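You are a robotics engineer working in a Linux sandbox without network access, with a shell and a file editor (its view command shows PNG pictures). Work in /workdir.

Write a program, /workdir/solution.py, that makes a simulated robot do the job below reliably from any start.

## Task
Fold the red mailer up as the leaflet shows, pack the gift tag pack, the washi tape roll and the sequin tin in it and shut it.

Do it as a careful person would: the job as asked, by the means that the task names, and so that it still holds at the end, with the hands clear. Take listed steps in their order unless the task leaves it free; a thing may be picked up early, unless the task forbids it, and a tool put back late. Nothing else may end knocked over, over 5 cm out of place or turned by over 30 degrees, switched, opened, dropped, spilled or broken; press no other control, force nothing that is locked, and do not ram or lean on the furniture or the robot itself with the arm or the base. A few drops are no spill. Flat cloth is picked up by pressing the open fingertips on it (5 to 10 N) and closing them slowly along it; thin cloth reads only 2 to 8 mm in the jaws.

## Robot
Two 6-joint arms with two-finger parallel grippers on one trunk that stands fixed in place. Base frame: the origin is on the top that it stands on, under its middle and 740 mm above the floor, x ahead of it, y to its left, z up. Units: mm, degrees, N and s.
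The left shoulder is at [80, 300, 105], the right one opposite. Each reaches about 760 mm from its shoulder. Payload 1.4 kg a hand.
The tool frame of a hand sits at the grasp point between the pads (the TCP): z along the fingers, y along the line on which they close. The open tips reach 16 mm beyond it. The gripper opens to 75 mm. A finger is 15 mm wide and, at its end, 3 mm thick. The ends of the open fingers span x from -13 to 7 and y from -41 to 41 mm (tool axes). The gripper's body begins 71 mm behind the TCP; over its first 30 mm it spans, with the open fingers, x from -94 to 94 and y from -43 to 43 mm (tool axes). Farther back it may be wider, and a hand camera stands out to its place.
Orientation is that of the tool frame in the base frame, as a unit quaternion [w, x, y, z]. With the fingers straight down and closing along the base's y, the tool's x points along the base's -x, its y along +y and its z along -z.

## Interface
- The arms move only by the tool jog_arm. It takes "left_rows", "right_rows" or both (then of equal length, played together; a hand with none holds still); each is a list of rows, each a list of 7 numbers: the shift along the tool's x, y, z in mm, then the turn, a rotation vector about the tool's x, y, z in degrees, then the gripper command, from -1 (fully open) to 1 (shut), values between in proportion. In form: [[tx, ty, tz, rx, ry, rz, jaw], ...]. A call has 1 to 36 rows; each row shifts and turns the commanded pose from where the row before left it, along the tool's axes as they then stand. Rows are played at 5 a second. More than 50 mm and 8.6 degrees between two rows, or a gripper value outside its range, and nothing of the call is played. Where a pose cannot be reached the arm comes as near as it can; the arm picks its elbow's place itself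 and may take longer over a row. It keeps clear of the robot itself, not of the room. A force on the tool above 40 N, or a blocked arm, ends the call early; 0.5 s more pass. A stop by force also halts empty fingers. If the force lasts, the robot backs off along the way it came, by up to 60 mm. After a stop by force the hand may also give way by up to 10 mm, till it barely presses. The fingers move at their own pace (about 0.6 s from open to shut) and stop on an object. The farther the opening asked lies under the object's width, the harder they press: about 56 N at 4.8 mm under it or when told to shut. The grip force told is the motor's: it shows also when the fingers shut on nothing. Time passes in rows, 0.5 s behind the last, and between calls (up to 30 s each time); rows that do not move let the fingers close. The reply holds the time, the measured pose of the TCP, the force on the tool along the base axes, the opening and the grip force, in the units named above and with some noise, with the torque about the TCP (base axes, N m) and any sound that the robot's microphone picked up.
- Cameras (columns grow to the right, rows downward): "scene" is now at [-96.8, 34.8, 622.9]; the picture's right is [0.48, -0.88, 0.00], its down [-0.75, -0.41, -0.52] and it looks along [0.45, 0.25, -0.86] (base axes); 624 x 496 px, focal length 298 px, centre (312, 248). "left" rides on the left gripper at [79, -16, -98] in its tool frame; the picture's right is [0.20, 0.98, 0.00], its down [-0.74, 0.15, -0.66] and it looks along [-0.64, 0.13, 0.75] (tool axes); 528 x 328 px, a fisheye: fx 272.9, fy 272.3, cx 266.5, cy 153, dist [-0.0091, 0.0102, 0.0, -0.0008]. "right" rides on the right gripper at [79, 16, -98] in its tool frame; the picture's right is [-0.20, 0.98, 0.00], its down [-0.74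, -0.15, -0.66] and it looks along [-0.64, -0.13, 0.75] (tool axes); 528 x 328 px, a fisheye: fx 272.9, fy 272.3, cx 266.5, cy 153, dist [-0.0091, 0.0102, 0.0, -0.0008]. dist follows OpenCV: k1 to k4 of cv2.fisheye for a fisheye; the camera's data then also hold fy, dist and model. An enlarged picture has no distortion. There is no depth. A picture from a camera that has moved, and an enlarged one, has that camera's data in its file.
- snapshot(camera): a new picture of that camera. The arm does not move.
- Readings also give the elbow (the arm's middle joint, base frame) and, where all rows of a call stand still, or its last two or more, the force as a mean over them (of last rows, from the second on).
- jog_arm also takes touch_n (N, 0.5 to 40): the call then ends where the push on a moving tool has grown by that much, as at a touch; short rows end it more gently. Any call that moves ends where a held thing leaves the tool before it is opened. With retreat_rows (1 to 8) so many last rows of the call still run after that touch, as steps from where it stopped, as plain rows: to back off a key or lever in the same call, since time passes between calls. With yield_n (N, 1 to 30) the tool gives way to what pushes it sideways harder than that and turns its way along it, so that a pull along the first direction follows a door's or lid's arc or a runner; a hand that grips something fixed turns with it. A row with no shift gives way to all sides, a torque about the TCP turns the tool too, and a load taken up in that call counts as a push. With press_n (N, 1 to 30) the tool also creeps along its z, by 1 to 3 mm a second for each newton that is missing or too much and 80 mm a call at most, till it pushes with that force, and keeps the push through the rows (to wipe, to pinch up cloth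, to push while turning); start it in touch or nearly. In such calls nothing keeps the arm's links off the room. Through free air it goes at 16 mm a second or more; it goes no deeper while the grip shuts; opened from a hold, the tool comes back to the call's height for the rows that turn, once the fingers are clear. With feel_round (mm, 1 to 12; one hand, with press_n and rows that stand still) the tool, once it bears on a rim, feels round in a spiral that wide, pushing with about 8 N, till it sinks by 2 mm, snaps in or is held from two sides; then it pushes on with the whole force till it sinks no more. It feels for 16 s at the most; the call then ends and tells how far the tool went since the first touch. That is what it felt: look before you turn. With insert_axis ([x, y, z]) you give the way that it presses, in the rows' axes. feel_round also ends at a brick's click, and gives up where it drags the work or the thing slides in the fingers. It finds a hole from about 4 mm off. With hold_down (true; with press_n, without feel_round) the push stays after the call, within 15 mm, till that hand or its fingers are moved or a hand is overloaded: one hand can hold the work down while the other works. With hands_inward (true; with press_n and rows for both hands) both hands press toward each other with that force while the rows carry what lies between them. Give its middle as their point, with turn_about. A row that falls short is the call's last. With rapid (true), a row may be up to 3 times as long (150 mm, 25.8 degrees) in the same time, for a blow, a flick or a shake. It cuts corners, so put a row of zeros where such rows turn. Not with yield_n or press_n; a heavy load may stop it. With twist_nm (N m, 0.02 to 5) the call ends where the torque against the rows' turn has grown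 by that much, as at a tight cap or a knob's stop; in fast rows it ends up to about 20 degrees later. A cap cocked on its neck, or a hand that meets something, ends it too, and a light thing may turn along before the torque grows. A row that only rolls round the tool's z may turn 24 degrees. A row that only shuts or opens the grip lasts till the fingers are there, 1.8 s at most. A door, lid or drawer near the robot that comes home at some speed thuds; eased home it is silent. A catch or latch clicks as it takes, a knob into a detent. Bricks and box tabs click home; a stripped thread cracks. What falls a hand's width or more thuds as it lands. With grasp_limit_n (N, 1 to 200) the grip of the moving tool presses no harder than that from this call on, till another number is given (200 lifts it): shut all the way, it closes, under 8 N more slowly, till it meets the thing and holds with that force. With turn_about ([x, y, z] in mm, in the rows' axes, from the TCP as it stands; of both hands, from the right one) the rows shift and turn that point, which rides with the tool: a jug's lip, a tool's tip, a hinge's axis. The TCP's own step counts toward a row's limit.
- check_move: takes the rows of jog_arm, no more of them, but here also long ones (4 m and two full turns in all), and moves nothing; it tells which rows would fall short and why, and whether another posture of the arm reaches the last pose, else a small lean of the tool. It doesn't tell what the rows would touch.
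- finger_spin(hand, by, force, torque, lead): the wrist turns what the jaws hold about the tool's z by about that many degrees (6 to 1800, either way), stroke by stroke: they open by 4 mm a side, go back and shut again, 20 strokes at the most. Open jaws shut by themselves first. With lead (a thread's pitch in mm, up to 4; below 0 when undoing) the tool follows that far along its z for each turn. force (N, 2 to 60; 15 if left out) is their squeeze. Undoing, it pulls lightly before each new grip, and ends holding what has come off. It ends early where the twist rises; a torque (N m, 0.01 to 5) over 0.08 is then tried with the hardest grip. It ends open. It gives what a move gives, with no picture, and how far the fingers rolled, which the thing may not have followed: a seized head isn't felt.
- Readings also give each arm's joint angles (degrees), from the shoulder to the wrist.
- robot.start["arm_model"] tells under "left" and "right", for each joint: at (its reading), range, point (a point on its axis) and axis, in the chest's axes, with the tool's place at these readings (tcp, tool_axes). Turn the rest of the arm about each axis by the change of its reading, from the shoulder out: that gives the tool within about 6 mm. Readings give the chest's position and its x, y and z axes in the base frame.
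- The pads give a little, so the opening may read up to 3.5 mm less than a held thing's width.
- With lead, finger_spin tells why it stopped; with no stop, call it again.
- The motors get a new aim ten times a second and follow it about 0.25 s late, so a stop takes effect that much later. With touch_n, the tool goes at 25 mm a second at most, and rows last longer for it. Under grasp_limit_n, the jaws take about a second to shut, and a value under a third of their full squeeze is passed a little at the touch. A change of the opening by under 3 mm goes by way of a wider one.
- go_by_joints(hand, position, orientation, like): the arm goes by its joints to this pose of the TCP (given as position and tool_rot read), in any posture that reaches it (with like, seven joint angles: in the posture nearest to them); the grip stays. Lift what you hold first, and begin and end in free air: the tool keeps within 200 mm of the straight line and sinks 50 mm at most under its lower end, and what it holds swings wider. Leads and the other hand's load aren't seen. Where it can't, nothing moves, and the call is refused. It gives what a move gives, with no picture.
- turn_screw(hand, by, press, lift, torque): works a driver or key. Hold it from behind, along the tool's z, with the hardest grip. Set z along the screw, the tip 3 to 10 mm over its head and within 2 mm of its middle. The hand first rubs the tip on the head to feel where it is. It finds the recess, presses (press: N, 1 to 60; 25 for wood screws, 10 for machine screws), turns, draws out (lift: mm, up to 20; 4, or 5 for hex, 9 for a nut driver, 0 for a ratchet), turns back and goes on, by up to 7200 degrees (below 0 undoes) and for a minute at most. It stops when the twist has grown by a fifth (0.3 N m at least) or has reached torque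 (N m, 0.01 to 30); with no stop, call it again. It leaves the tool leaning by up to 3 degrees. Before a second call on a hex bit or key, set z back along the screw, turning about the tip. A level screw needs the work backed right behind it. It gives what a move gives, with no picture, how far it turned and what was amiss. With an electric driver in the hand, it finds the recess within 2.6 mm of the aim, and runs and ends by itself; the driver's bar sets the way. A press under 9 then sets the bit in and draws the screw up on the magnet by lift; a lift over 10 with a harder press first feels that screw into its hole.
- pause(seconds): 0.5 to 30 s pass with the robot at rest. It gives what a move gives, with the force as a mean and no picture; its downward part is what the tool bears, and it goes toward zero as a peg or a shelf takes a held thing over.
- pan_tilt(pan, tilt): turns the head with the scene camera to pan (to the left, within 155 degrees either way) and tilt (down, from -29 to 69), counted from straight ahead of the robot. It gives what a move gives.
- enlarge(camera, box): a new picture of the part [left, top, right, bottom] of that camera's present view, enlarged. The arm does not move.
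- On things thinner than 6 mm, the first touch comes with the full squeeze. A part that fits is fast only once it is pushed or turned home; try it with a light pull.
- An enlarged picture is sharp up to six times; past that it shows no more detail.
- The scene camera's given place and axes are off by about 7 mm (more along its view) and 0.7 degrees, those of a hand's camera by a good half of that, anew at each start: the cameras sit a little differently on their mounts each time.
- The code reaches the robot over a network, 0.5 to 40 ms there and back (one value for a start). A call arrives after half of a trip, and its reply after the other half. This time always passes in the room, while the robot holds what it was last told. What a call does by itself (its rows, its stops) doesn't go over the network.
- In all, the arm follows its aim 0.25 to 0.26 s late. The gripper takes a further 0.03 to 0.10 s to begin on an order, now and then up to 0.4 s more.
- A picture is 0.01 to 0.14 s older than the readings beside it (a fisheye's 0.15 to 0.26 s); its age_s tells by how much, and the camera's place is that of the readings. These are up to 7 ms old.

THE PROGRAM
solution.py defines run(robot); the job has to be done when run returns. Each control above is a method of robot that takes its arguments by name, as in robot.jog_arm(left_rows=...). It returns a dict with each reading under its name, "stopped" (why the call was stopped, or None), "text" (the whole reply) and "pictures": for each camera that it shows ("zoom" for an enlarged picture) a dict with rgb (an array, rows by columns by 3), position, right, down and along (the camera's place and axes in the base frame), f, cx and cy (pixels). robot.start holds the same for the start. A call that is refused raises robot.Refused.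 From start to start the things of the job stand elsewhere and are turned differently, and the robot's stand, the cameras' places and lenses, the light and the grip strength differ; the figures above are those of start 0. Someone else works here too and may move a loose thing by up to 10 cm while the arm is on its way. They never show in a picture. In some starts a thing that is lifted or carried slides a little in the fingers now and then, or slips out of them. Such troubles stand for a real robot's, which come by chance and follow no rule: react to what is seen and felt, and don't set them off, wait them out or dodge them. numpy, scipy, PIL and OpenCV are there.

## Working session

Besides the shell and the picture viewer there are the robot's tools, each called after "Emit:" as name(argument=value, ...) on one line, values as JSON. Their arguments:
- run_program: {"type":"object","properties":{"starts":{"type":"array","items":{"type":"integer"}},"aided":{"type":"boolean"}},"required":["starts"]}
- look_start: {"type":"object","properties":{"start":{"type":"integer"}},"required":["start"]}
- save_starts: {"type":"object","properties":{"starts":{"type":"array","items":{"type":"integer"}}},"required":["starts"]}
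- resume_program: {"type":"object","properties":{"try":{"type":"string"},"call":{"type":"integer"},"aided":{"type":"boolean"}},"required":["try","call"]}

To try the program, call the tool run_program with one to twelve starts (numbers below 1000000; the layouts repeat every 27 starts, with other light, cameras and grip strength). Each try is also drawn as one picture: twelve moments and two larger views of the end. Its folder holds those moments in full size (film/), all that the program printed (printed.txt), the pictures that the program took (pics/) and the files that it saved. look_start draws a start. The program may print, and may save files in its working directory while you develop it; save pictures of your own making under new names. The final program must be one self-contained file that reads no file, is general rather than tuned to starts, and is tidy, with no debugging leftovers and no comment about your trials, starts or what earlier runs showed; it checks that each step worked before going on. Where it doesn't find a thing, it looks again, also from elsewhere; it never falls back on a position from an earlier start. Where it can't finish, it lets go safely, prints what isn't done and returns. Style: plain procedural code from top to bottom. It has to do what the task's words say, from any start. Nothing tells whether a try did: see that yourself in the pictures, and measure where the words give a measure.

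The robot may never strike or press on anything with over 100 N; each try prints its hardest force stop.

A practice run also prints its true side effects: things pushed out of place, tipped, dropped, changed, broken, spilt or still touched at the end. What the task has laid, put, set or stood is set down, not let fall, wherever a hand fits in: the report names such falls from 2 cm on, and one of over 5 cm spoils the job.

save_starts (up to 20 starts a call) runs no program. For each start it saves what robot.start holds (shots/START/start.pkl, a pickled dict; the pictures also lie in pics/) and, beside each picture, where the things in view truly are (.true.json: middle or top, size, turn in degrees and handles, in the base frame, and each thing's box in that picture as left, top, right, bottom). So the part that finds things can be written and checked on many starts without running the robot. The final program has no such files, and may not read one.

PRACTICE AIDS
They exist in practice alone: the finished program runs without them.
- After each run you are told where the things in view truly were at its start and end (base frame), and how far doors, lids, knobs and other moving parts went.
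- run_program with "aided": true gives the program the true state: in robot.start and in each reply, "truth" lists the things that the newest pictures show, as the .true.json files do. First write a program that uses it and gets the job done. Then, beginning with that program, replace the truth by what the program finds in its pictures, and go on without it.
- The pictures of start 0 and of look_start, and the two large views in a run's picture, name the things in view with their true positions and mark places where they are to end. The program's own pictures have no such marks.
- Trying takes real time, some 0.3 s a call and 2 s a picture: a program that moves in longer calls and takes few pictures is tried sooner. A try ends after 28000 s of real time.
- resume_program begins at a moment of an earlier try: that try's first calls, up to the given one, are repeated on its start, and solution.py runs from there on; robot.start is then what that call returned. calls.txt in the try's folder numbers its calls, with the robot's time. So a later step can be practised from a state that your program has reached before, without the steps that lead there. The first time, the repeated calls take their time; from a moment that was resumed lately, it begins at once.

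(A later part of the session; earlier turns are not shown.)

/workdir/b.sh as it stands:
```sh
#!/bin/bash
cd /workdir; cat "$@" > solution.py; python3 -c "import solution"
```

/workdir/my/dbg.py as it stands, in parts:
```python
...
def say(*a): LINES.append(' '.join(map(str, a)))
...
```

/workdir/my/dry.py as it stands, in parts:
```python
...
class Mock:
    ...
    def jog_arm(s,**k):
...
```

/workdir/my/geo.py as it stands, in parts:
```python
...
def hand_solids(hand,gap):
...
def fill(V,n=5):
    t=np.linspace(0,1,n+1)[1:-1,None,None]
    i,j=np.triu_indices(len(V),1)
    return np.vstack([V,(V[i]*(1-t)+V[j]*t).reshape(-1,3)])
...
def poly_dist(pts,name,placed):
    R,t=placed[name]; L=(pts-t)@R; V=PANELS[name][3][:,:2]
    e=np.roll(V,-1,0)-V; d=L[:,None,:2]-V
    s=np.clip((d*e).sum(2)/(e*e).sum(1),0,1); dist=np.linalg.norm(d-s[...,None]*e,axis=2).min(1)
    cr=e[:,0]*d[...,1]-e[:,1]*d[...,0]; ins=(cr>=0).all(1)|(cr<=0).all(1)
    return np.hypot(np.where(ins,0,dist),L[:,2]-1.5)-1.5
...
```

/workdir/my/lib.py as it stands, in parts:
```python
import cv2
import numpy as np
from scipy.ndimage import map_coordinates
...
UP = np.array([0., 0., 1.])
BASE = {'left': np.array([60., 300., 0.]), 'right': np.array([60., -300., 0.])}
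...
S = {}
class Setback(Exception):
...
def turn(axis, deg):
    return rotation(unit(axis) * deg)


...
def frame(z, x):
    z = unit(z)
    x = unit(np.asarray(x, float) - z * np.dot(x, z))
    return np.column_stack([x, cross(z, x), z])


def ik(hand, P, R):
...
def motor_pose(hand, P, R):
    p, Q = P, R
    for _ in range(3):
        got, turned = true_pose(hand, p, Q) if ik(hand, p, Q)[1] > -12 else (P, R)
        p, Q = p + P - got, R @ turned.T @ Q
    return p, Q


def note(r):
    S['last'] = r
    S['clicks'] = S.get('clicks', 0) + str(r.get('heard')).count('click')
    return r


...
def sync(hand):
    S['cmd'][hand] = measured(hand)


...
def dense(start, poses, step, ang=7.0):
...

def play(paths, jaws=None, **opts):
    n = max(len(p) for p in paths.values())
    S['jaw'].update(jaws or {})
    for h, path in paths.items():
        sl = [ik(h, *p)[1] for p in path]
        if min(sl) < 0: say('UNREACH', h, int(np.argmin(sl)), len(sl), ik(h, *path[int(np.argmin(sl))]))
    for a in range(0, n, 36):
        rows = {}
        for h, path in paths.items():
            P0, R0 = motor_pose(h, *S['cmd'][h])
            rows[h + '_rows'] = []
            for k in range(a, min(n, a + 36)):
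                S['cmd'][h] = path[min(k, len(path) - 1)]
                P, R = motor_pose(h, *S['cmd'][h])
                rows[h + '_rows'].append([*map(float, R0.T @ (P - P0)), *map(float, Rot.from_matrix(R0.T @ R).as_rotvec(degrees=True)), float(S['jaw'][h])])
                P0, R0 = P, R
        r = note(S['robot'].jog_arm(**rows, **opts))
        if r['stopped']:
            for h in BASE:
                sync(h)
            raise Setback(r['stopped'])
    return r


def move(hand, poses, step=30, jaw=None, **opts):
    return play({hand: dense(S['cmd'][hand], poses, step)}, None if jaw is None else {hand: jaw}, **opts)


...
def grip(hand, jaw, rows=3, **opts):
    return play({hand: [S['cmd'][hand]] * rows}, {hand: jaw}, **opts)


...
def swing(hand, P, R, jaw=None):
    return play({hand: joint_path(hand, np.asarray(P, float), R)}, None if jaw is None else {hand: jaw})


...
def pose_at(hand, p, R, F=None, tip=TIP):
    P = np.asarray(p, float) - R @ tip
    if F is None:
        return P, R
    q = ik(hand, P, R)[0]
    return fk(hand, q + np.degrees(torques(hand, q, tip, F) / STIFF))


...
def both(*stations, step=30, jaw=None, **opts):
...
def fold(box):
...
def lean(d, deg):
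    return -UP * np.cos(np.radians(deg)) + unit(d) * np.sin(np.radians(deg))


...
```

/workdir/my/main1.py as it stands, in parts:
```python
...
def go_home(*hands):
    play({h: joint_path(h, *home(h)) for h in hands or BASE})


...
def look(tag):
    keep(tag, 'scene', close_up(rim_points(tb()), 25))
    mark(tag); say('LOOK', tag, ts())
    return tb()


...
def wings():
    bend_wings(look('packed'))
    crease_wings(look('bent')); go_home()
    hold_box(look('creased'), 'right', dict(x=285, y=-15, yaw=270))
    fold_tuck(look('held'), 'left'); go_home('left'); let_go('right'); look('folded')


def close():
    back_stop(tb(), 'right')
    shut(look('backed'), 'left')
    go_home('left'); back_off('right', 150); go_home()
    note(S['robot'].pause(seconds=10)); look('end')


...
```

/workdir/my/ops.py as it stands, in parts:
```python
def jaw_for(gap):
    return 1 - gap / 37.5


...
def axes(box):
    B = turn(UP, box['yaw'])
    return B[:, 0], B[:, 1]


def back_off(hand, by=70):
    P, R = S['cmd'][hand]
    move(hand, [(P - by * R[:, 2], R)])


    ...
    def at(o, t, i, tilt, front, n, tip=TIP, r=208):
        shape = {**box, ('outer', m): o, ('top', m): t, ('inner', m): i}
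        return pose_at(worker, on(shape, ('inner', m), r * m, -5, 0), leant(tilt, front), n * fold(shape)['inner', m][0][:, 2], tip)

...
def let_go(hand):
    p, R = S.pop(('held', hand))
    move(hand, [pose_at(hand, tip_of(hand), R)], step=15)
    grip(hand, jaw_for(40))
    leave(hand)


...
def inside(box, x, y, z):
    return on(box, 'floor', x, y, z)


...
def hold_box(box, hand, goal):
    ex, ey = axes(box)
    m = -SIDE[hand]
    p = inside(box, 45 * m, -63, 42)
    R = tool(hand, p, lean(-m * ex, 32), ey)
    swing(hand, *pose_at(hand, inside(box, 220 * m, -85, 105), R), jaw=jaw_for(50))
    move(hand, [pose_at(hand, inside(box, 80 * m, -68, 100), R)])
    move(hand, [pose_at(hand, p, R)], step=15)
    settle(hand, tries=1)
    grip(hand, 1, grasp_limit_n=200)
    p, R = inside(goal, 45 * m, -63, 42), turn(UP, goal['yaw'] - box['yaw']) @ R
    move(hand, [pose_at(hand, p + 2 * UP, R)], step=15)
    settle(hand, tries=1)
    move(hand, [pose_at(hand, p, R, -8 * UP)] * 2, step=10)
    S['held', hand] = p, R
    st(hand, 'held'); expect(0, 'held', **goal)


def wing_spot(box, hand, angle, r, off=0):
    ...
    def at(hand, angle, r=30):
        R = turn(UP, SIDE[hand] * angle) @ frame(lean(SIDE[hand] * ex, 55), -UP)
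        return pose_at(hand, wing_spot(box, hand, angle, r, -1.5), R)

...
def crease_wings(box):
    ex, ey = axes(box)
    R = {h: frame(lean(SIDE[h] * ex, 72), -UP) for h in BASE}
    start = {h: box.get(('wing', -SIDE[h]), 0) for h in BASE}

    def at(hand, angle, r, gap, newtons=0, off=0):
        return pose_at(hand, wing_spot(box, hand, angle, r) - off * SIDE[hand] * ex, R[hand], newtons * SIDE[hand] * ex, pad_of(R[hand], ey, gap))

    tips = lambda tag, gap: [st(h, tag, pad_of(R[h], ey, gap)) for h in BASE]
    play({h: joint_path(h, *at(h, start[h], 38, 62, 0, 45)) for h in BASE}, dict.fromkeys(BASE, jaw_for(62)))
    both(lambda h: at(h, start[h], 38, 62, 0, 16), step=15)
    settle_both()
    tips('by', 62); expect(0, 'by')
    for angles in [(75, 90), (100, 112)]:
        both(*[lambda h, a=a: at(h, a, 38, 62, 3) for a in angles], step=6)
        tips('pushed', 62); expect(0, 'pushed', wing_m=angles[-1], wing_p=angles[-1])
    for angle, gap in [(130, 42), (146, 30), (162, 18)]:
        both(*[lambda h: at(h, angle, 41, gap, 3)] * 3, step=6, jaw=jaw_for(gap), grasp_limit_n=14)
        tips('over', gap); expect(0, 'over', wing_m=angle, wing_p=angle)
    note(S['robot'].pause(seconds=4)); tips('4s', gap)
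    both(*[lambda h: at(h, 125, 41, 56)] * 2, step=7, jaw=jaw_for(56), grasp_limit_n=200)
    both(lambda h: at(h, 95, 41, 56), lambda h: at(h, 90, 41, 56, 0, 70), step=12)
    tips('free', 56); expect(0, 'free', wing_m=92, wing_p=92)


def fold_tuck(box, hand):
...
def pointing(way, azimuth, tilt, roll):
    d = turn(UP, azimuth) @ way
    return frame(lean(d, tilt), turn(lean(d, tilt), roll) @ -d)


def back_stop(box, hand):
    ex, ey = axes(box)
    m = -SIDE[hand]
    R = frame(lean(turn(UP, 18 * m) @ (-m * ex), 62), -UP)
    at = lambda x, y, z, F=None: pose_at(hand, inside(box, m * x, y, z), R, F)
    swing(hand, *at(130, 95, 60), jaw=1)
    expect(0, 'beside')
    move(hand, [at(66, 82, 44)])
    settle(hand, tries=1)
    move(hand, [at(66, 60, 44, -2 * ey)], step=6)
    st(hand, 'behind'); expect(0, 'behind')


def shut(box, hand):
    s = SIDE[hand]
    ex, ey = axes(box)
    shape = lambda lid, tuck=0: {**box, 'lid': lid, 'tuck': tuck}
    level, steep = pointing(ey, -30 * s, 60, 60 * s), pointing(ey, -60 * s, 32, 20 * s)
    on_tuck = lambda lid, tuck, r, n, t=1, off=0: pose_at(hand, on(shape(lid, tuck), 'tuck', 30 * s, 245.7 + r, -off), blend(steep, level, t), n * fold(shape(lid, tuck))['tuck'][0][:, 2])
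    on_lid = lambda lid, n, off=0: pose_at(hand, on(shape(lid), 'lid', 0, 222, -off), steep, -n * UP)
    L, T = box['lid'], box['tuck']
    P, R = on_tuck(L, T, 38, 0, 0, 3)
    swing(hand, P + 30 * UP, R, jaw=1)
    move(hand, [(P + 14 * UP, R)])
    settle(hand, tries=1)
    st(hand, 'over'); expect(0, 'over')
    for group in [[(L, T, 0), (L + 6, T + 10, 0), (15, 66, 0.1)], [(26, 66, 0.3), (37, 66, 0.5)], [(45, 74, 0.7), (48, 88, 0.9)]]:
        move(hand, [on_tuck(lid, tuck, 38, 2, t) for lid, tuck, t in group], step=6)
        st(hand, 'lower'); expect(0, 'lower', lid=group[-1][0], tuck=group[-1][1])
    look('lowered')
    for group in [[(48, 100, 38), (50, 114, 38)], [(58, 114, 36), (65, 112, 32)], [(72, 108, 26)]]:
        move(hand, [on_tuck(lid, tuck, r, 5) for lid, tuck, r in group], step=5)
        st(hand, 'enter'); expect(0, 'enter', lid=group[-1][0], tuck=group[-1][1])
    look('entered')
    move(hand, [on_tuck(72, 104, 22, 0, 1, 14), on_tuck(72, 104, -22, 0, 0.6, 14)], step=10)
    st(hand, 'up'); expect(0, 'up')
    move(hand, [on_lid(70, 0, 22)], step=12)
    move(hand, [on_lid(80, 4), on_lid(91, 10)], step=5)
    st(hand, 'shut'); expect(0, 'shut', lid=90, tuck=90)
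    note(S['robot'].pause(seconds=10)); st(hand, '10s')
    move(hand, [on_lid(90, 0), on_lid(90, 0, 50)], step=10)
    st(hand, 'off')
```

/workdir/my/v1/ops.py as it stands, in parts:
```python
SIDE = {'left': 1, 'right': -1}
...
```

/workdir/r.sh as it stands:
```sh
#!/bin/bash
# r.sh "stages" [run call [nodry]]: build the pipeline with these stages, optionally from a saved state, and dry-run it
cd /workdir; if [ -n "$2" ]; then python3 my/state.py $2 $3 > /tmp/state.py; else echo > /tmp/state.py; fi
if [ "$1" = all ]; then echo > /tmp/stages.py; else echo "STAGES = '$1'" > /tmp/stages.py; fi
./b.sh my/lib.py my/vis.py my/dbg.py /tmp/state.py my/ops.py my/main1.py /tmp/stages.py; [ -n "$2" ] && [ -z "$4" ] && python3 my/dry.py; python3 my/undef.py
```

```bash
cd /workdir; cat > /tmp/t.py <<'E'
import sys;sys.path.insert(0,'/workdir/my');sys.path.insert(0,'/workdir')
import geo,numpy as np, solution as M
box={**M.STATE and {}, 'x':285,'y':-15,'yaw':270,'front':90,'back':88,'lid':-3,'tuck':50}
for s in (1,-1): box.update({('wing',s):92,('outer',s):90,('top',s):90,('inner',s):90,('front ear',s):90,('back ear',s):90})
ex,ey=M.axes(box)
for az in (10,20,30):
  for tilt in (50,60,70):
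    for roll in (-70,-40,40,70):
        R=M.pointing(-ex,az,tilt,roll)
        P,R=M.pose_at('right',M.inside(box,66,66,42),R)
        if M.ik('right',P,R)[1]>5:
            pl=geo.fold(box); d={}
            for k,V in geo.hand_solids('right',0).items():
                if k.startswith('fing'): V=V[4:]
                pts=P+geo.fill(V,8)@R.T
                d[k]=min(pts[:,2].min(),min(geo.poly_dist(pts,n,pl).min() for n in geo.PANELS))
            k=min(d,key=d.get); print(az,tilt,roll,np.round(M.ik('right',P,R)[0]),round(M.ik('right',*M.pose_at('right',M.inside(box,130,95,60),R))[1]),k,round(d[k]))
E
python3 /tmp/t.py
```

```text
  File "/tmp/t.py", line 3
    box={**M.STATE and {}, 'x':285,'y':-15,'yaw':270,'front':90,'back':88,'lid':-3,'tuck':50}
                   ^^^
SyntaxError: invalid syntax
```

```bash
cd /workdir; sed -i 's/\*\*M.STATE and {}, //' /tmp/t.py; python3 /tmp/t.py
```

```text
10 50 40 [ 18.  20. 106.  45.  49. -38.] 24 fing+1 -1
10 50 70 [ 16.  24. 104.  46.  50. -11.] 23 fing+1 -1
10 60 40 [ 14.  22. 109.  42.  60. -42.] 20 fing+1 -1
10 60 70 [ 12.  27. 106.  43.  60. -15.] 19 fing+1 -1
10 70 40 [ 11.  26. 110.  42.  70. -47.] 11 fing+1 -1
10 70 70 [ 10.  31. 107.  43.  70. -20.] 10 fing+1 -1
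20 50 40 [ 18.  27.  96.  59.  50. -53.] 10 body 0
20 50 70 [ 17.  31.  92.  60.  50. -25.] 9 fing+1 0
20 60 40 [ 15.  31.  95.  63.  60. -60.] 2 fing+1 1
20 60 70 [ 14.  36.  92.  63.  59. -33.] 2 fing+1 1
20 70 40 [ 12.  37.  93.  71.  69. -72.] -10 fing+1 2
20 70 70 [ 11.  42.  89.  72.  68. -44.] -10 fing+1 3
30 50 40 [ 19.  34.  85.  73.  49. -66.] -2 body 3
30 50 70 [ 18.  39.  81.  74.  49. -38.] -3 fing+1 4
30 60 40 [ 16.  40.  82.  81.  57. -76.] -12 fing+1 6
30 60 70 [ 15.  45.  77.  82.  57. -48.] -13 fing+1 6
```

```bash
cd /workdir; sed -i "s/'x':285,'y':-15,'yaw':270/'x':275,'y':-10,'yaw':245/; s/for az in (10,20,30)/for az in (25,35,42)/; s/for tilt in (50,60,70)/for tilt in (55,65)/; s/(-70,-40,40,70)/(0,30,60)/; s/box,66,66,42/box,60,66,42/; s/130,95,60/110,100,55/" /tmp/t.py; python3 /tmp/t.py
```

```text
25 55 0 [ 19.  -2. 134.  23.  51. -60.] 33 fing+1 -1
25 55 30 [ 17.   3. 130.  25.  52. -33.] 33 body -1
25 55 60 [ 14.   8. 128.  25.  53.  -6.] 33 fing+1 3
25 65 0 [ 14.  -1. 140.  14.  62. -60.] 23 fing+1 -1
25 65 30 [ 12.   5. 135.  16.  62. -33.] 23 fing+1 5
25 65 60 [ 10.  10. 132.  16.  63.  -7.] 23 fing+1 4
35 55 0 [ 18.   6. 125.  39.  54. -77.] 20 fing+1 -1
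35 55 30 [ 16.  11. 120.  40.  54. -49.] 28 body 1
35 55 60 [ 14.  16. 117.  41.  55. -22.] 28 fing+1 7
35 65 0 [ 13.   9. 127.  37.  65. -83.] 7 fing+1 -1
35 65 30 [ 12.  14. 122.  39.  65. -54.] 21 fing+1 10
35 65 60 [ 11.  19. 119.  40.  65. -27.] 22 fing+1 9
42 55 0 [ 17.  11. 118.  50.  55. -89.] 9 fing+1 -1
42 55 30 [ 17.  16. 113.  51.  55. -60.] 18 body 3
42 55 60 [ 15.  21. 110.  52.  55. -33.] 18 fing+1 10
42 65 0 [ 13.  16. 118.  54.  65. -99.] -5 fing+1 -1
42 65 30 [ 13.  21. 113.  55.  65. -70.] 10 fing+1 13
42 65 60 [ 12.  26. 109.  55.  65. -42.] 10 fing+1 12
```

```bash
cd /workdir; python3 - <<'E'
s=open('my/ops.py').read()
s=s.replace("""    grip(hand, 1, grasp_limit_n=200)
    p, R = inside(goal, 45 * m, -63, 42), turn(UP, goal['yaw'] - box['yaw']) @ R
    move(hand, [pose_at(hand, p + 2 * UP, R)], step=15)
""","""    grip(hand, 1, grasp_limit_n=200)
    S['held', hand] = p, R
    bring(box, hand, goal)


def bring(box, hand, goal):
    p, R = inside(goal, -45 * SIDE[hand], -63, 42), turn(UP, goal['yaw'] - box['yaw']) @ S['held', hand][1]
    move(hand, [pose_at(hand, p + 2 * UP, R)], step=15)
""")
s=s.replace("R = frame(lean(turn(UP, 18 * m) @ (-m * ex), 62), -UP)","R = pointing(-m * ex, 35 * m, 63, 50 * m)")
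s=s.replace("swing(hand, *at(130, 95, 60), jaw=1)","swing(hand, *at(115, 105, 55), jaw=1)")
s=s.replace("at(66, 82, 44)","at(58, 82, 42)").replace("at(66, 60, 44, -2 * ey)","at(58, 61, 42, -2 * ey)")
s=s.replace("level, steep = pointing(ey, -30 * s, 60, 60 * s), pointing(ey, -60 * s, 32, 20 * s)","level, steep = pointing(ey, -20 * s, 60, 60 * s), pointing(ey, -40 * s, 32, 20 * s)")
open('my/ops.py','w').write(s)
s=open('my/main1.py').read()
s=s.replace("fold_tuck(look('held'), 'left'); go_home('left'); let_go('right'); look('folded')","fold_tuck(look('held'), 'left'); go_home('left'); bring(look('tucked'), 'right', dict(x=275, y=-10, yaw=245)); let_go('right'); look('folded')")
s=s.replace("back_off('right', 150)","back_off('right', 90)")
open('my/main1.py','w').write(s)
E
./r.sh "wings close" 069_start22 378 | cut -c1-300 | tail -22
```

```text
over | l q=[-18  -5 128  12 -65  43] sl=23 | fing+1/lid 4, fing+1/tuck 4, fing+1/wing-1 4, fing-1/wing-1 -1 | r q=[ 17  -5 128  15  65 -45] sl=23 | fing+1/wing+1 -1, fing-1/lid 4, fing-1/tuck 4, fing-1/wing+1 4 | self l.fing-r.fing 78
over | l q=[-19  -3 127  11 -64  42] sl=24 | fing+1/lid 2, fing+1/tuck 1, fing+1/wing-1 2, fing-1/wing-1 -1 | r q=[ 18  -4 127  13  65 -44] sl=23 | fing+1/wing+1 -1, fing-1/lid 2, fing-1/tuck 1, fing-1/wing+1 2 | self l.fing-r.fing 67
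free | l q=[  3   4 115  70 -72 100] sl=16 |  | r q=[  -4    5  114   74   71 -104] sl=14 |  | self r.body-upper 170
held | l q=[  0 -15 114  65   0   0] sl=23 |  | r q=[ 48 -11 133  33  21 -37] sl=42 | fing+1/front -0, fing-1/front -1 | self l.cam-upper 74
pinched | l q=[-21  -2 101  42 -58  46] sl=30 | fing+1/tuck -1, fing-1/tuck -1 | r q=[ 48 -11 133  33  21 -37] sl=42 | fing+1/front -0, fing-1/front -1 | self l.fing-r.body 102
tuck | l q=[-27 -19 128   8 -45  60] sl=43 | fing+1/tuck -1, fing-1/tuck -1 | r q=[ 48 -11 133  33  21 -37] sl=42 | fing+1/front -0, fing-1/front -1 | self l.fing-r.body 101
tuck | l q=[-31 -16 158 -48 -35  85] sl=17 | fing+1/tuck -1, fing+1/wing-1 9, fing-1/tuck -1, fing-1/wing-1 -1 | r q=[ 48 -11 133  33  21 -37] sl=42 | fing+1/front -0, fing-1/front -1 | self l.body-r.body 54
free | l q=[-20 -42 142  12 -48  71] sl=33 |  | r q=[ 48 -11 133  33  21 -37] sl=42 | fing+1/front -0, fing-1/front -1 | self r.cam-upper 112
held | l q=[  0 -15 114  65   0   0] sl=23 |  | r q=[ 63 -10 134  25   1  -2] sl=41 | fing+1/front -0, fing-1/front -1 | self l.cam-upper 74
beside | l q=[  0 -15 114  65   0   0] sl=23 |  | r q=[  0  22 109  67  61 -61] sl=21 |  | self l.cam-upper 74
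behind | l q=[  0 -15 114  65   0   0] sl=23 |  | r q=[ 13  16 121  37  63 -33] sl=25 | fing+1/back -1, fing+1/lid 6, fing+1/back ear+1 7, fing+1/wing+1 7, fing+1/outer+1 8, fing+1/top+1 11, fing+1/inner+1 9, fing-1/back -1 | self l.cam-upper 74
!! ['play', 'swing', 'shut', 'close'] left sweeps tuck 6 row 7
over | l q=[-57  16  62  70  -4  27] sl=18 | fing+1/tuck 10, fing-1/tuck 8 | r q=[ 13  16 121  37  63 -33] sl=25 | fing+1/back -1, fing+1/lid 6, fing+1/back ear+1 7, fing+1/wing+1 7, fing+1/outer+1 8, fing+1/top+1 11, fing+1/inner+1 9, fing-1/back -1 | self l.fing-r.body 92
lower | l q=[-63   2  89  54   1  25] sl=34 | fing+1/tuck -1, fing-1/tuck -1 | r q=[ 13  16 121  37  63 -33] sl=25 | fing+1/back -1, fing+1/lid 6, fing+1/back ear+1 7, fing+1/wing+1 7, fing+1/outer+1 8, fing+1/top+1 11, fing+1/inner+1 9, fing-1/back -1 | self l.fing-r.body 104
lower | l q=[-75 -13 117  34  17  26] sl=54 | fing+1/tuck -1, fing-1/tuck -1 | r q=[ 13  16 121  37  63 -33] sl=25 | fing+1/back -1, fing+1/lid 6, fing+1/back ear+1 7, fing+1/wing+1 7, fing+1/outer+1 8, fing+1/top+1 11, fing+1/inner+1 9, fing-1/back -1 | self l.wrist-pole 115
lower | l q=[-83 -17 137   9  30  35] sl=38 | fing+1/tuck -1, fing-1/tuck -1 | r q=[ 13  16 121  37  63 -33] sl=25 | fing+1/back -1, fing+1/lid 6, fing+1/back ear+1 7, fing+1/wing+1 7, fing+1/outer+1 8, fing+1/top+1 11, fing+1/inner+1 9, fing-1/back -1 | self l.wrist-pole 77
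enter | l q=[-82 -14 142  -1  31  40] sl=33 | fing+1/tuck -1, fing-1/tuck -1 | r q=[ 13  16 121  37  63 -33] sl=25 | fing+1/back -1, fing+1/lid 6, fing+1/back ear+1 7, fing+1/wing+1 7, fing+1/outer+1 8, fing+1/top+1 11, fing+1/inner+1 9, fing-1/back -1 | self l.wrist-pole 79
enter | l q=[-83 -13 146  -7  32  38] sl=29 | fing+1/tuck -1, fing-1/tuck -1 | r q=[ 13  16 121  37  63 -33] sl=25 | fing+1/back -1, fing+1/lid 6, fing+1/back ear+1 7, fing+1/wing+1 7, fing+1/outer+1 8, fing+1/top+1 11, fing+1/inner+1 9, fing-1/back -1 | self l.wrist-pole 72
enter | l q=[-84 -12 147  -9  33  38] sl=28 | fing+1/front 12, fing+1/lid 11, fing+1/tuck -1, fing-1/front 9, fing-1/tuck -0 | r q=[ 13  16 121  37  63 -33] sl=25 | fing+1/back -1, fing+1/lid 6, fing+1/back ear+1 7, fing+1/wing+1 7, fing+1/outer+1 8, fing+1/top+1 11, fing+1/inner+1 9, fing-1/back -1
up | l q=[-80 -16 128  25  23  26] sl=47 |  | r q=[ 13  16 121  37  63 -33] sl=25 | fing+1/back -1, fing+1/lid 6, fing+1/back ear+1 7, fing+1/wing+1 7, fing+1/outer+1 8, fing+1/top+1 11, fing+1/inner+1 9, fing-1/back -1 | self l.wrist-pole 91
shut | l q=[-59  -4 122  30  -3  25] sl=53 | fing+1/lid -1, fing-1/lid -1 | r q=[ 13  16 121  37  63 -33] sl=25 | fing+1/back -1, fing+1/lid 6, fing+1/back ear+1 7, fing+1/wing+1 6, fing+1/outer+1 8, fing+1/top+1 11, fing+1/inner+1 9, fing-1/back -1 | self l.fing-r.fing 81
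calls 59 rows 430
```

```bash
cd /workdir; python3 - <<'E'
s=open('my/ops.py').read()
s=s.replace("""    swing(hand, P + 30 * UP, R, jaw=1)
    move(hand, [(P + 14 * UP, R)])""","""    swing(hand, P + 30 * UP - 140 * s * ex, R, jaw=1)
    move(hand, [(P + 30 * UP, R), (P + 14 * UP, R)])""")
open('my/ops.py','w').write(s)
E
./r.sh "wings close" 069_start22 378 | grep -E '^!!|UNREACH|calls'
```

```text
calls 59 rows 442
```

Emit:
resume_program(try="069_start22", call=378, aided=true)

```text
start 22: the program ran to its end; ended at 705 s after 24 calls; force stops 0; side effects: parcel lid is still touched; parcel left dust is still touched; picture: runs/070_start22/film.png
truly, at the start (base frame, mm): red mailer middle [305.0, 182.0, 2.0], turned 116.0 degrees; gift tag pack middle [425.0, 554.0, 14.0], turned -115.0 degrees; red mailer inside top [302.0, 180.0, 3.0], turned 116.0 degrees; washi tape roll middle [345.0, 596.0, 14.0], turned -118.0 degrees; sequin tin middle [265.0, 638.0, 14.0], turned -118.0 degrees; red mailer right inner wall middle [216.0, 363.0, 2.0], turned to 0.0 degrees (shut 90.0, open 0.0); small kit board middle [345.0, 596.0, 3.0], turned -118.0 degrees; red mailer right wall top middle [231.0, 332.0, 2.0], turned to 0.0 degrees (shut 90.0, open 0.0); red mailer right outer wall middle [247.0, 300.0, 2.0], turned to 0.0 degrees (shut 90.0, open 0.0); red mailer right front ear middle [334.0, 333.0, 2.0], turned to -0.0 degrees (shut 90.0, open 0.0); red mailer left inner wall middle [395.0, 1.0, 2.0], turned to 0.0 degrees (shut 90.0, open 0.0); red mailer right back ear middle [168.0, 251.0, 2.0], turned to 0.0 degrees (shut 90.0, open 0.0); red mailer left wall top middle [379.0, 33.0, 2.0], turned to 0.0 degrees (shut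 90.0, open 0.0); red mailer left back ear middle [277.0, 31.0, 2.0], turned to 0.0 degrees (shut 90.0, open 0.0); mailer leaflet middle [-141.0, 314.0, 133.0], turned 86.0 degrees; red mailer right lid wing middle [88.0, 199.0, 2.0], turned to 0.0 degrees (shut 90.0, open 0.0)
truly, at the end (base frame, mm): red mailer middle [294.0, 14.0, 2.0], turned -90.0 degrees; gift tag pack middle [287.0, 66.0, 11.0], turned 175.0 degrees; red mailer inside top [298.0, 14.0, 3.0], turned -90.0 degrees; washi tape roll middle [309.0, -1.0, 11.0], turned -159.0 degrees; sequin tin middle [260.0, -22.0, 11.0], turned -174.0 degrees; red mailer left lid wing middle [333.0, 106.0, 127.0], turned to 77.0 degrees (shut 90.0, open 0.0); red mailer right lid wing middle [334.0, -80.0, 128.0], turned to 74.3 degrees (shut 90.0, open 0.0); red mailer left wall top middle [294.0, 109.0, 67.0], turned to 85.6 degrees (shut 90.0, open 0.0); red mailer right wall top middle [294.0, -81.0, 67.0], turned to 81.8 degrees (shut 90.0, open 0.0); red mailer left back ear middle [328.0, 109.0, 33.0], turned to 89.5 degrees (shut 90.0, open 0.0); red mailer lid middle [357.0, 14.0, 127.0], turned to -0.2 degrees (shut 90.0, open 0.0); red mailer left inner wall middle [294.0, 105.0, 35.0], turned to 93.8 degrees (shut 90.0, open 0.0); red mailer left outer wall middle [294.0, 112.0, 34.0], turned to 89.6 degrees (shut 90.0, open 0.0); red mailer right back ear middle [329.0, -81.0, 33.0], turned to 89.5 degrees (shut 90.0, open 0.0); red mailer right outer wall middle [294.0, -85.0, 34.0], turned to 89.6 degrees (shut 90.0, open 0.0); red mailer right inner wall middle [294.0, -78.0, 36.0], turned to 97.5 degrees (shut 90.0, open 0.0)
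truly, parts that move: red mailer right inner wall turns from 90 (shut) to 0 (open) degrees: 0 at the start, 0 to 111.4 on the way, 97.5 at the end; red mailer right wall top turns from 90 (shut) to 0 (open) degrees: 0 at the start, 0 to 91.6 on the way, 81.8 at the end; red mailer right outer wall turns from 90 (shut) to 0 (open) degrees: 0 at the start, 0 to 90.5 on the way, 89.6 at the end; red mailer right front ear turns from 90 (shut) to 0 (open) degrees: -0 at the start, -0 to 162.8 on the way, 89.6 at the end; red mailer left inner wall turns from 90 (shut) to 0 (open) degrees: 0 at the start, 0 to 103 on the way, 93.8 at the end; red mailer right back ear turns from 90 (shut) to 0 (open) degrees: 0 at the start, -4 to 144.9 on the way, 89.5 at the end; red mailer left wall top turns from 90 (shut) to 0 (open) degrees: 0 at the start, 0 to 99.1 on the way, 85.6 at the end; red mailer left back ear turns from 90 (shut) to 0 (open) degrees: 0 at the start, -16.4 to 157.2 on the way, 89.5 at the end
SETBACK stopped in row 6 (right hand): the held thing left the tool; the commanded pose is now the measured one
```

```bash
cd /workdir; cat runs/070_start22/lines.txt
```

```text
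LOOK packed (280,-5,269) F90 B90
astride l -117,63,132 F -1,3,1 w57 (280,-5,269) F90 B90
pinched l -117,61,132 F -0,2,2 w3 (281,-4,269) F90 B90
 r 118,61,132 F 2,1,1 w3 (281,-4,269) F90 B90
bent l -71,34,133 F -3,0,0 w3 (281,-4,269) F90 B90 w+34 w-121
 r 112,42,133 F 1,1,-1 w3 (281,-4,269) F90 B90 w+34 w-121
bent l -103,36,134 F 2,1,-0 w3 (281,-7,269) F90 B90 w+122 w-56
 r 70,33,133 F 2,-1,0 w3 (281,-7,269) F90 B90 w+122 w-56
bent l -103,34,133 F -0,1,0 w3 (283,-5,269) F90 B90 w+59 w-58
 r 103,33,133 F 1,-2,-2 w3 (283,-5,269) F90 B90 w+59 w-58
free l -204,14,131 F 1,0,-0 w40 (283,-5,269) F90 B90 w+59 w-58
LOOK bent (283,-5,269) F90 B90 w+59 w-58
by l -125,32,132 F -0,1,-1 w62 (283,-5,269) F90 B90 w+59 w-58
by r 124,31,133 F 0,-0,1 w62 (283,-5,269) F90 B90 w+59 w-58
pushed l -85,23,137 F -3,2,-0 w62 (282,-5,269) F90 B90 w+93 w-96
pushed r 86,24,136 F 2,3,0 w62 (282,-5,269) F90 B90 w+93 w-96
pushed l -73,26,137 F -2,2,-0 w62 (282,-6,269) F90 B90 w+116 w-116
pushed r 70,27,136 F 2,3,0 w62 (282,-6,269) F90 B90 w+116 w-116
over l -58,22,138 F -1,-0,-1 w42 (289,-6,270) F90 B90 w+126 w-128
over r 57,21,136 F 2,1,-0 w44 (289,-6,270) F90 B90 w+126 w-128
over l -52,32,139 F -2,-0,0 w28 (286,-7,270) F90 B90 w+145 w-145
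over r 49,31,138 F 1,-1,-1 w30 (286,-7,270) F90 B90 w+145 w-145
over l -46,44,138 F -1,-0,-1 w18 (283,-6,269) F90 B90 w+160 w-160
over r 44,44,138 F 0,-3,0 w18 (283,-6,269) F90 B90 w+160 w-160
4s l -46,44,138 F -0,-1,-1 w18 (283,-6,269) F90 B90 w+161 w-160
4s r 44,44,138 F 1,-1,0 w18 (283,-6,269) F90 B90 w+161 w-160
STOP stopped in row 6 (right hand): the held thing left the tool; the commanded pose is now the measured one []
LOOK setback (294,12,269) F90 B90 w+74 w-77
```

```bash
cd /workdir; python3 - <<'E'
s=open('my/lib.py').read()
old=s[s.index("def play("):s.index("def move(")]
new='''def play(paths, jaws=None, firm=False, **opts):
    S['jaw'].update(jaws or {})
    for h, path in paths.items():
        sl = [ik(h, *p)[1] for p in path]
        if min(sl) < 0: say('UNREACH', h, int(np.argmin(sl)), len(sl), ik(h, *path[int(np.argmin(sl))]))
    count = min(36, max(map(len, paths.values())))
    rows = {h + '_rows': [] for h in paths}
    for h, path in paths.items():
        P0, R0 = motor_pose(h, *S['cmd'][h])
        for k in range(count):
            S['cmd'][h] = path[min(k, len(path) - 1)]
            P, R = motor_pose(h, *S['cmd'][h])
            rows[h + '_rows'].append([*map(float, R0.T @ (P - P0)), *map(float, Rot.from_matrix(R0.T @ R).as_rotvec(degrees=True)), float(S['jaw'][h])])
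            P0, R0 = P, R
    r = note(S['robot'].jog_arm(**rows, **opts))
    if r['stopped']:
        paths = {h: paths.get(h, [S['cmd'][h]]) for h in BASE}
        for h in BASE:
            sync(h)
        row = re.search(r'row (\\d+).*left the tool', r['stopped'])
        if firm or not row:
            raise Setback(r['stopped'])
        return play({h: dense(S['cmd'][h], path[int(row[1]) - 1:] or path[-1:], 30) for h, path in paths.items()}, **opts)
    rest = {h: path[count:] for h, path in paths.items() if path[count:]}
    return play(rest, None, firm, **opts) if rest else r


'''
s=s.replace(old,new).replace("import cv2\n","import re\n\nimport cv2\n",1)
open('my/lib.py','w').write(s)
s=open('my/ops.py').read()
old=s[s.index("    both(*[lambda h: at(h, 125, 41, 56)] * 2"):s.index("    tips('free', 56)")]
new='''    for angle, gap in [(150, 26), (138, 35), (125, 44), (110, 54)]:
        both(*[lambda h: at(h, angle, 39, gap)] * 2, step=6, jaw=jaw_for(gap), grasp_limit_n=200)
        tips('easing', gap)
    both(lambda h: at(h, 95, 38, gap), lambda h: at(h, 90, 38, gap, 0, 10), step=5)
    both(lambda h: at(h, 90, 38, gap, 0, 70), step=20)
'''
s=s.replace(old,new).replace("tips('free', 56)","tips('free', gap)")
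open('my/ops.py','w').write(s)
E
./r.sh "wings close" 069_start22 378 | grep -E '^!!|UNREACH|calls|Error'
```

```text
calls 63 rows 449
```

Emit:
resume_program(try="069_start22", call=378, aided=true)

```text
start 22: the program ran to its end; ended at 831 s after 84 calls; force stops 0; side effects: none; picture: runs/071_start22/film.png
truly, at the start (base frame, mm): red mailer middle [305.0, 182.0, 2.0], turned 116.0 degrees; gift tag pack middle [425.0, 554.0, 14.0], turned -115.0 degrees; red mailer inside top [302.0, 180.0, 3.0], turned 116.0 degrees; washi tape roll middle [345.0, 596.0, 14.0], turned -118.0 degrees; sequin tin middle [265.0, 638.0, 14.0], turned -118.0 degrees; red mailer right inner wall middle [216.0, 363.0, 2.0], turned to 0.0 degrees (shut 90.0, open 0.0); small kit board middle [345.0, 596.0, 3.0], turned -118.0 degrees; red mailer right wall top middle [231.0, 332.0, 2.0], turned to 0.0 degrees (shut 90.0, open 0.0); red mailer right outer wall middle [247.0, 300.0, 2.0], turned to 0.0 degrees (shut 90.0, open 0.0); red mailer right front ear middle [334.0, 333.0, 2.0], turned to -0.0 degrees (shut 90.0, open 0.0); red mailer left inner wall middle [395.0, 1.0, 2.0], turned to 0.0 degrees (shut 90.0, open 0.0); red mailer right back ear middle [168.0, 251.0, 2.0], turned to 0.0 degrees (shut 90.0, open 0.0); red mailer left wall top middle [379.0, 33.0, 2.0], turned to 0.0 degrees (shut 90.0, open 0.0); red mailer left back ear middle [277.0, 31.0, 2.0], turned to 0.0 degrees (shut 90.0, open 0.0); mailer leaflet middle [-141.0, 314.0, 133.0], turned 86.0 degrees; red mailer right lid wing middle [88.0, 199.0, 2.0], turned to 0.0 degrees (shut 90.0, open 0.0)
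truly, at the end (base frame, mm): red mailer middle [301.0, 51.0, 2.0], turned -124.0 degrees; gift tag pack middle [324.0, 103.0, 11.0], turned 144.0 degrees; red mailer inside top [304.0, 49.0, 3.0], turned -124.0 degrees; washi tape roll middle [304.0, 27.0, 11.0], turned 170.0 degrees; sequin tin middle [256.0, 41.0, 11.0], turned 152.0 degrees; red mailer left front ear middle [322.0, 151.0, 35.0], turned to 89.8 degrees (shut 90.0, open 0.0); red mailer left wall top middle [354.0, 130.0, 67.0], turned to 85.6 degrees (shut 90.0, open 0.0); red mailer left outer wall middle [355.0, 133.0, 34.0], turned to 89.6 degrees (shut 90.0, open 0.0); red mailer left inner wall middle [352.0, 127.0, 35.0], turned to 93.8 degrees (shut 90.0, open 0.0); red mailer left lid wing middle [381.0, 101.0, 128.0], turned to 92.4 degrees (shut 90.0, open 0.0); red mailer front wall middle [247.0, 87.0, 34.0], turned to 83.9 degrees (shut 90.0, open 0.0); red mailer right lid wing middle [286.0, -42.0, 128.0], turned to 93.1 degrees (shut 90.0, open 0.0); red mailer right wall top middle [248.0, -28.0, 67.0], turned to 80.8 degrees (shut 90.0, open 0.0); red mailer right outer wall middle [246.0, -31.0, 34.0], turned to 89.6 degrees (shut 90.0, open 0.0); red mailer right inner wall middle [250.0, -25.0, 36.0], turned to 98.5 degrees (shut 90.0, open 0.0); red mailer lid middle [354.0, 16.0, 126.0], turned to -0.9 degrees (shut 90.0, open 0.0)
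truly, parts that move: red mailer right inner wall turns from 90 (shut) to 0 (open) degrees: 0 at the start, 0 to 98.5 on the way, 98.5 at the end; red mailer right wall top turns from 90 (shut) to 0 (open) degrees: 0 at the start, 0 to 81.8 on the way, 80.8 at the end; red mailer right outer wall turns from 90 (shut) to 0 (open) degrees: 0 at the start, 0 to 89.7 on the way, 89.6 at the end; red mailer right front ear turns from 90 (shut) to 0 (open) degrees: -0 at the start, -0 to 89.6 on the way, 89.6 at the end; red mailer left inner wall turns from 90 (shut) to 0 (open) degrees: 0 at the start, 0 to 93.8 on the way, 93.8 at the end; red mailer right back ear turns from 90 (shut) to 0 (open) degrees: 0 at the start, 0 to 0 on the way, 0 at the end; red mailer left wall top turns from 90 (shut) to 0 (open) degrees: 0 at the start, 0 to 85.6 on the way, 85.6 at the end; red mailer left back ear turns from 90 (shut) to 0 (open) degrees: 0 at the start, 0 to 89.5 on the way, 89.5 at the end
```

```bash
cd /workdir; tail -n +22 runs/071_start22/lines.txt
```

```text
over r 49,33,139 F 2,-1,0 w28 (287,-5,268) F90 B90 w+147 w-146
over l -45,44,137 F -2,-3,-1 w16 (284,-4,269) F90 B90 w+161 w-163
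over r 44,44,139 F 2,-1,-2 w18 (284,-4,269) F90 B90 w+161 w-163
4s l -45,44,137 F -1,-1,-0 w18 (284,-4,268) F90 B90 w+161 w-161
4s r 43,44,139 F 2,-1,-0 w18 (284,-4,268) F90 B90 w+161 w-161
easing l -49,37,135 F 1,-0,-0 w26 (286,-4,268) F90 B90 w+151 w-150
easing r 47,38,138 F -1,-0,0 w26 (286,-4,268) F90 B90 w+151 w-150
easing l -56,28,133 F 1,2,1 w35 (291,-5,268) F90 B90 w+139 w-137
easing r 52,29,136 F -1,3,1 w35 (291,-5,268) F90 B90 w+139 w-137
easing l -64,20,131 F 1,1,-1 w44 (292,-6,268) F90 B90 w+127 w-122
easing r 58,20,134 F -0,0,-1 w44 (292,-6,268) F90 B90 w+127 w-122
easing l -78,12,129 F 0,0,-1 w54 (294,-9,268) F90 B90 w+111 w-104
easing r 66,10,132 F -1,-2,-1 w54 (294,-9,268) F90 B90 w+111 w-104
free l -247,15,132 F 2,-2,-1 w54 (289,-95,269) F90 B90 w+111 w-93
free r 64,10,133 F -2,-1,-1 w54 (289,-95,269) F90 B90 w+111 w-93
LOOK creased (253,-138,263) F89 B90 w+94 w-93
UNREACH right 27 28 (array([ -54.3,  -24.6,  127.5,  101.9,   20.8, -142.5]), np.float64(-24.45362711173692))
STOP None ['row 19 (row 19: joint 4 at its end (1 is at the shoulder); short by 3.0 mm and 2.0 degrees)']
UNREACH right 0 5 (array([ -43.6,  -29.7,  130. ,  100.4,   25. , -131.7]), np.float64(-13.71868580640134))
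held r 130,-40,24 F -0,0,0 w0 (307,21,242) F89 B90 w+93 w-93
LOOK held (307,21,242) F89 B90 w+93 w-93
UNREACH left 24 25 (array([-10.7,  55.3,  13.8, 144.1, -61. , 126.7]), np.float64(-56.05285232783319))
STOP None ['row 8 (row 8: joint 4 at its end (1 is at the shoulder); short by 12.0 mm and 6.0 degrees)']
UNREACH left 0 4 (array([-12.4,  55.2,  13.8, 141.3, -61.9, 123.6]), np.float64(-53.34284232162324))
UNREACH left 13 14 (array([-17.9,  55.1,  13.8, 131.7, -64.2, 112.7]), np.float64(-43.73508182667854))
STOP None ['row 9 (row 9: joint 4 at its end (1 is at the shoulder); short by 5.0 mm and 2.0 degrees)']
UNREACH left 0 3 (array([-17.9,  55.1,  13.8, 131.7, -64.2, 112.7]), np.float64(-43.73508182667854))
pinched l -100,13,181 F 1,-1,-2 w0 (307,21,242) F89 B90 w+93 w-92
UNREACH left 0 7 (array([-17.6,  42.4,  37.7, 116.3, -65. , 113.9]), np.float64(-28.337118539692923))
tuck l -104,12,172 F -1,2,2 w0 (307,21,242) F89 B90 w+93 w-92
UNREACH left 0 8 (array([-15.9,  11.7,  92.9,  59.1, -71.9, 118.5]), np.float64(-0.48376659637399655))
tuck l -116,14,144 F -0,0,1 w0 (307,21,242) F89 B90 w+93 w-92
5s l -116,14,144 F -1,1,0 w0 (307,21,242) F89 B90 w+93 w-92
UNREACH left 4 5 (array([-14.3,   1.4, 107.8,  49. , -74.2, 121.6]), np.float64(-3.6327196485211033))
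UNREACH left 0 3 (array([-14.3,   1.4, 107.8,  49. , -74.2, 121.6]), np.float64(-3.6327196485211033))
UNREACH left 1 2 (array([ -3.3,  12.2,  92. ,  94.2, -74.6, 163.1]), np.float64(-45.075847858940165))
free l -131,-46,207 F -0,0,-0 w40 (307,21,242) F89 B90 w+93 w-92
UNREACH left 0 32 (array([ -3.2,  11.3,  92.7,  93.3, -72.2, 158. ]), np.float64(-39.979727613348246))
STOP None ['row 15 (row 15: joint 4 at its end (1 is at the shoulder); short by 10.0 mm and 5.0 degrees)']
LOOK tucked (307,21,242) F89 B90 w+93 w-92
held r 129,-58,23 F -0,0,0 w0 (310,34,236) F89 B90 w+93 w-92
LOOK folded (314,35,236) F89 B90 w+93 w-92
behind r 55,67,37 F -0,1,-0 w0 (307,40,232) F89 B90 w+93 w-92
LOOK backed (307,40,232) F89 B90 w+93 w-92
UNREACH left 16 17 (array([-24.8,  33.3,  27.3,  98.6, -25. ,  68.1]), np.float64(-10.625135369283129))
STOP None ['row 1 (row 1: joint 4 at its end (1 is at the shoulder); short by 18.0 mm and 5.0 degrees)']
UNREACH left 0 6 (array([-29. ,  29. ,  35.1,  93.5, -23.4,  63.8]), np.float64(-5.450570300743053))
over l 32,66,239 F -1,-6,-4 w0 (307,40,232) F89 B90 w+93 w-92
lower l 29,-13,178 F -0,2,1 w0 (307,40,232) F89 B90 w+93 w-92
lower l 29,-53,143 F -1,1,2 w0 (307,40,232) F89 B90 w+93 w-92
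lower l 29,-56,115 F -0,1,2 w0 (307,40,232) F89 B90 w+93 w-92
LOOK lowered (307,40,232) F89 B90 w+93 w-92
enter l 30,-35,118 F 0,-0,1 w0 (307,40,232) F89 B90 w+93 w-92
enter l 31,-36,108 F -0,0,1 w0 (307,40,232) F89 B90 w+93 w-92
enter l 31,-38,102 F -0,1,1 w0 (307,40,232) F89 B90 w+93 w-92
LOOK entered (307,40,232) F89 B90 w+93 w-92
up l 32,-65,125 F 0,-2,-1 w0 (307,40,232) F89 B90 w+93 w-92
shut l -3,-56,46 F 0,1,3 w0 (306,41,232) F84 B90 w+93 w-92 tilt6
10s l -4,-58,42 F -1,1,2 w0 (304,42,232) F84 B90 w+93 w-92 tilt10
off l 3,-24,113 F 0,-0,-1 w0 (301,49,235) F84 B90 w+93 w-92
LOOK end (301,49,235) F84 B90 w+93 w-92
```

```bash
cd /workdir; python3 - <<'E'
s=open('my/ops.py').read()
old=s[s.index("    for angle, gap in [(150, 26), (138, 35)"):s.index("    tips('free', gap)")]
new='''    for angle, r, gap in [(150, 40, 24), (136, 38, 31), (118, 34, 35)]:
        both(*[lambda h: at(h, angle, r, gap)] * 2, step=6, jaw=jaw_for(gap), grasp_limit_n=200)
        tips('easing', gap)
    both(lambda h: at(h, 90, 30, gap), lambda h: at(h, 90, 30, gap, 0, 14), step=5)
    tips('eased', gap)
    both(lambda h: at(h, 90, 30, gap, 0, 70), step=20)
'''
s=s.replace(old,new)
open('my/ops.py','w').write(s)
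E
./r.sh "wings close" 069_start22 378 | grep -E '^!!|UNREACH|calls|Error'
```

```text
calls 62 rows 448
```

Emit:
resume_program(try="069_start22", call=378, aided=true)

```text
start 22: the program ran to its end; ended at 830 s after 83 calls; force stops 0; side effects: none; picture: runs/072_start22/film.png
truly, at the start (base frame, mm): red mailer middle [305.0, 182.0, 2.0], turned 116.0 degrees; gift tag pack middle [425.0, 554.0, 14.0], turned -115.0 degrees; red mailer inside top [302.0, 180.0, 3.0], turned 116.0 degrees; washi tape roll middle [345.0, 596.0, 14.0], turned -118.0 degrees; sequin tin middle [265.0, 638.0, 14.0], turned -118.0 degrees; red mailer right inner wall middle [216.0, 363.0, 2.0], turned to 0.0 degrees (shut 90.0, open 0.0); small kit board middle [345.0, 596.0, 3.0], turned -118.0 degrees; red mailer right wall top middle [231.0, 332.0, 2.0], turned to 0.0 degrees (shut 90.0, open 0.0); red mailer right outer wall middle [247.0, 300.0, 2.0], turned to 0.0 degrees (shut 90.0, open 0.0); red mailer right front ear middle [334.0, 333.0, 2.0], turned to -0.0 degrees (shut 90.0, open 0.0); red mailer left inner wall middle [395.0, 1.0, 2.0], turned to 0.0 degrees (shut 90.0, open 0.0); red mailer right back ear middle [168.0, 251.0, 2.0], turned to 0.0 degrees (shut 90.0, open 0.0); red mailer left wall top middle [379.0, 33.0, 2.0], turned to 0.0 degrees (shut 90.0, open 0.0); red mailer left back ear middle [277.0, 31.0, 2.0], turned to 0.0 degrees (shut 90.0, open 0.0); mailer leaflet middle [-141.0, 314.0, 133.0], turned 86.0 degrees; red mailer right lid wing middle [88.0, 199.0, 2.0], turned to 0.0 degrees (shut 90.0, open 0.0)
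truly, at the end (base frame, mm): red mailer middle [283.0, 0.0, 2.0], turned -131.0 degrees; gift tag pack middle [312.0, 46.0, 11.0], turned 135.0 degrees; red mailer inside top [286.0, -2.0, 3.0], turned -131.0 degrees; washi tape roll middle [285.0, -20.0, 11.0], turned 162.0 degrees; sequin tin middle [237.0, 0.0, 11.0], turned 144.0 degrees; red mailer right lid wing middle [245.0, -80.0, 121.0], turned to 93.0 degrees (shut 90.0, open 0.0); red mailer left front ear middle [317.0, 96.0, 34.0], turned to 89.5 degrees (shut 90.0, open 0.0); red mailer right wall top middle [221.0, -72.0, 67.0], turned to 81.7 degrees (shut 90.0, open 0.0); red mailer left wall top middle [345.0, 73.0, 67.0], turned to 85.6 degrees (shut 90.0, open 0.0); red mailer left outer wall middle [347.0, 75.0, 34.0], turned to 89.6 degrees (shut 90.0, open 0.0); red mailer right outer wall middle [219.0, -75.0, 34.0], turned to 89.6 degrees (shut 90.0, open 0.0); red mailer right inner wall middle [223.0, -69.0, 36.0], turned to 97.6 degrees (shut 90.0, open 0.0); red mailer left inner wall middle [342.0, 70.0, 35.0], turned to 93.8 degrees (shut 90.0, open 0.0); red mailer left lid wing middle [357.0, 50.0, 121.0], turned to 91.9 degrees (shut 90.0, open 0.0); red mailer lid middle [319.0, -31.0, 125.0], turned to 11.0 degrees (shut 90.0, open 0.0); red mailer back wall middle [329.0, -39.0, 34.0], turned to 91.1 degrees (shut 90.0, open 0.0)
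truly, parts that move: red mailer right inner wall turns from 90 (shut) to 0 (open) degrees: 0 at the start, 0 to 97.6 on the way, 97.6 at the end; red mailer right wall top turns from 90 (shut) to 0 (open) degrees: 0 at the start, 0 to 81.8 on the way, 81.7 at the end; red mailer right outer wall turns from 90 (shut) to 0 (open) degrees: 0 at the start, 0 to 89.6 on the way, 89.6 at the end; red mailer right front ear turns from 90 (shut) to 0 (open) degrees: -0 at the start, -0 to 89.6 on the way, 89.5 at the end; red mailer left inner wall turns from 90 (shut) to 0 (open) degrees: 0 at the start, 0 to 93.8 on the way, 93.8 at the end; red mailer right back ear turns from 90 (shut) to 0 (open) degrees: 0 at the start, 0 to 0 on the way, 0 at the end; red mailer left wall top turns from 90 (shut) to 0 (open) degrees: 0 at the start, 0 to 85.6 on the way, 85.6 at the end; red mailer left back ear turns from 90 (shut) to 0 (open) degrees: 0 at the start, 0 to 89.9 on the way, 89.6 at the end
```

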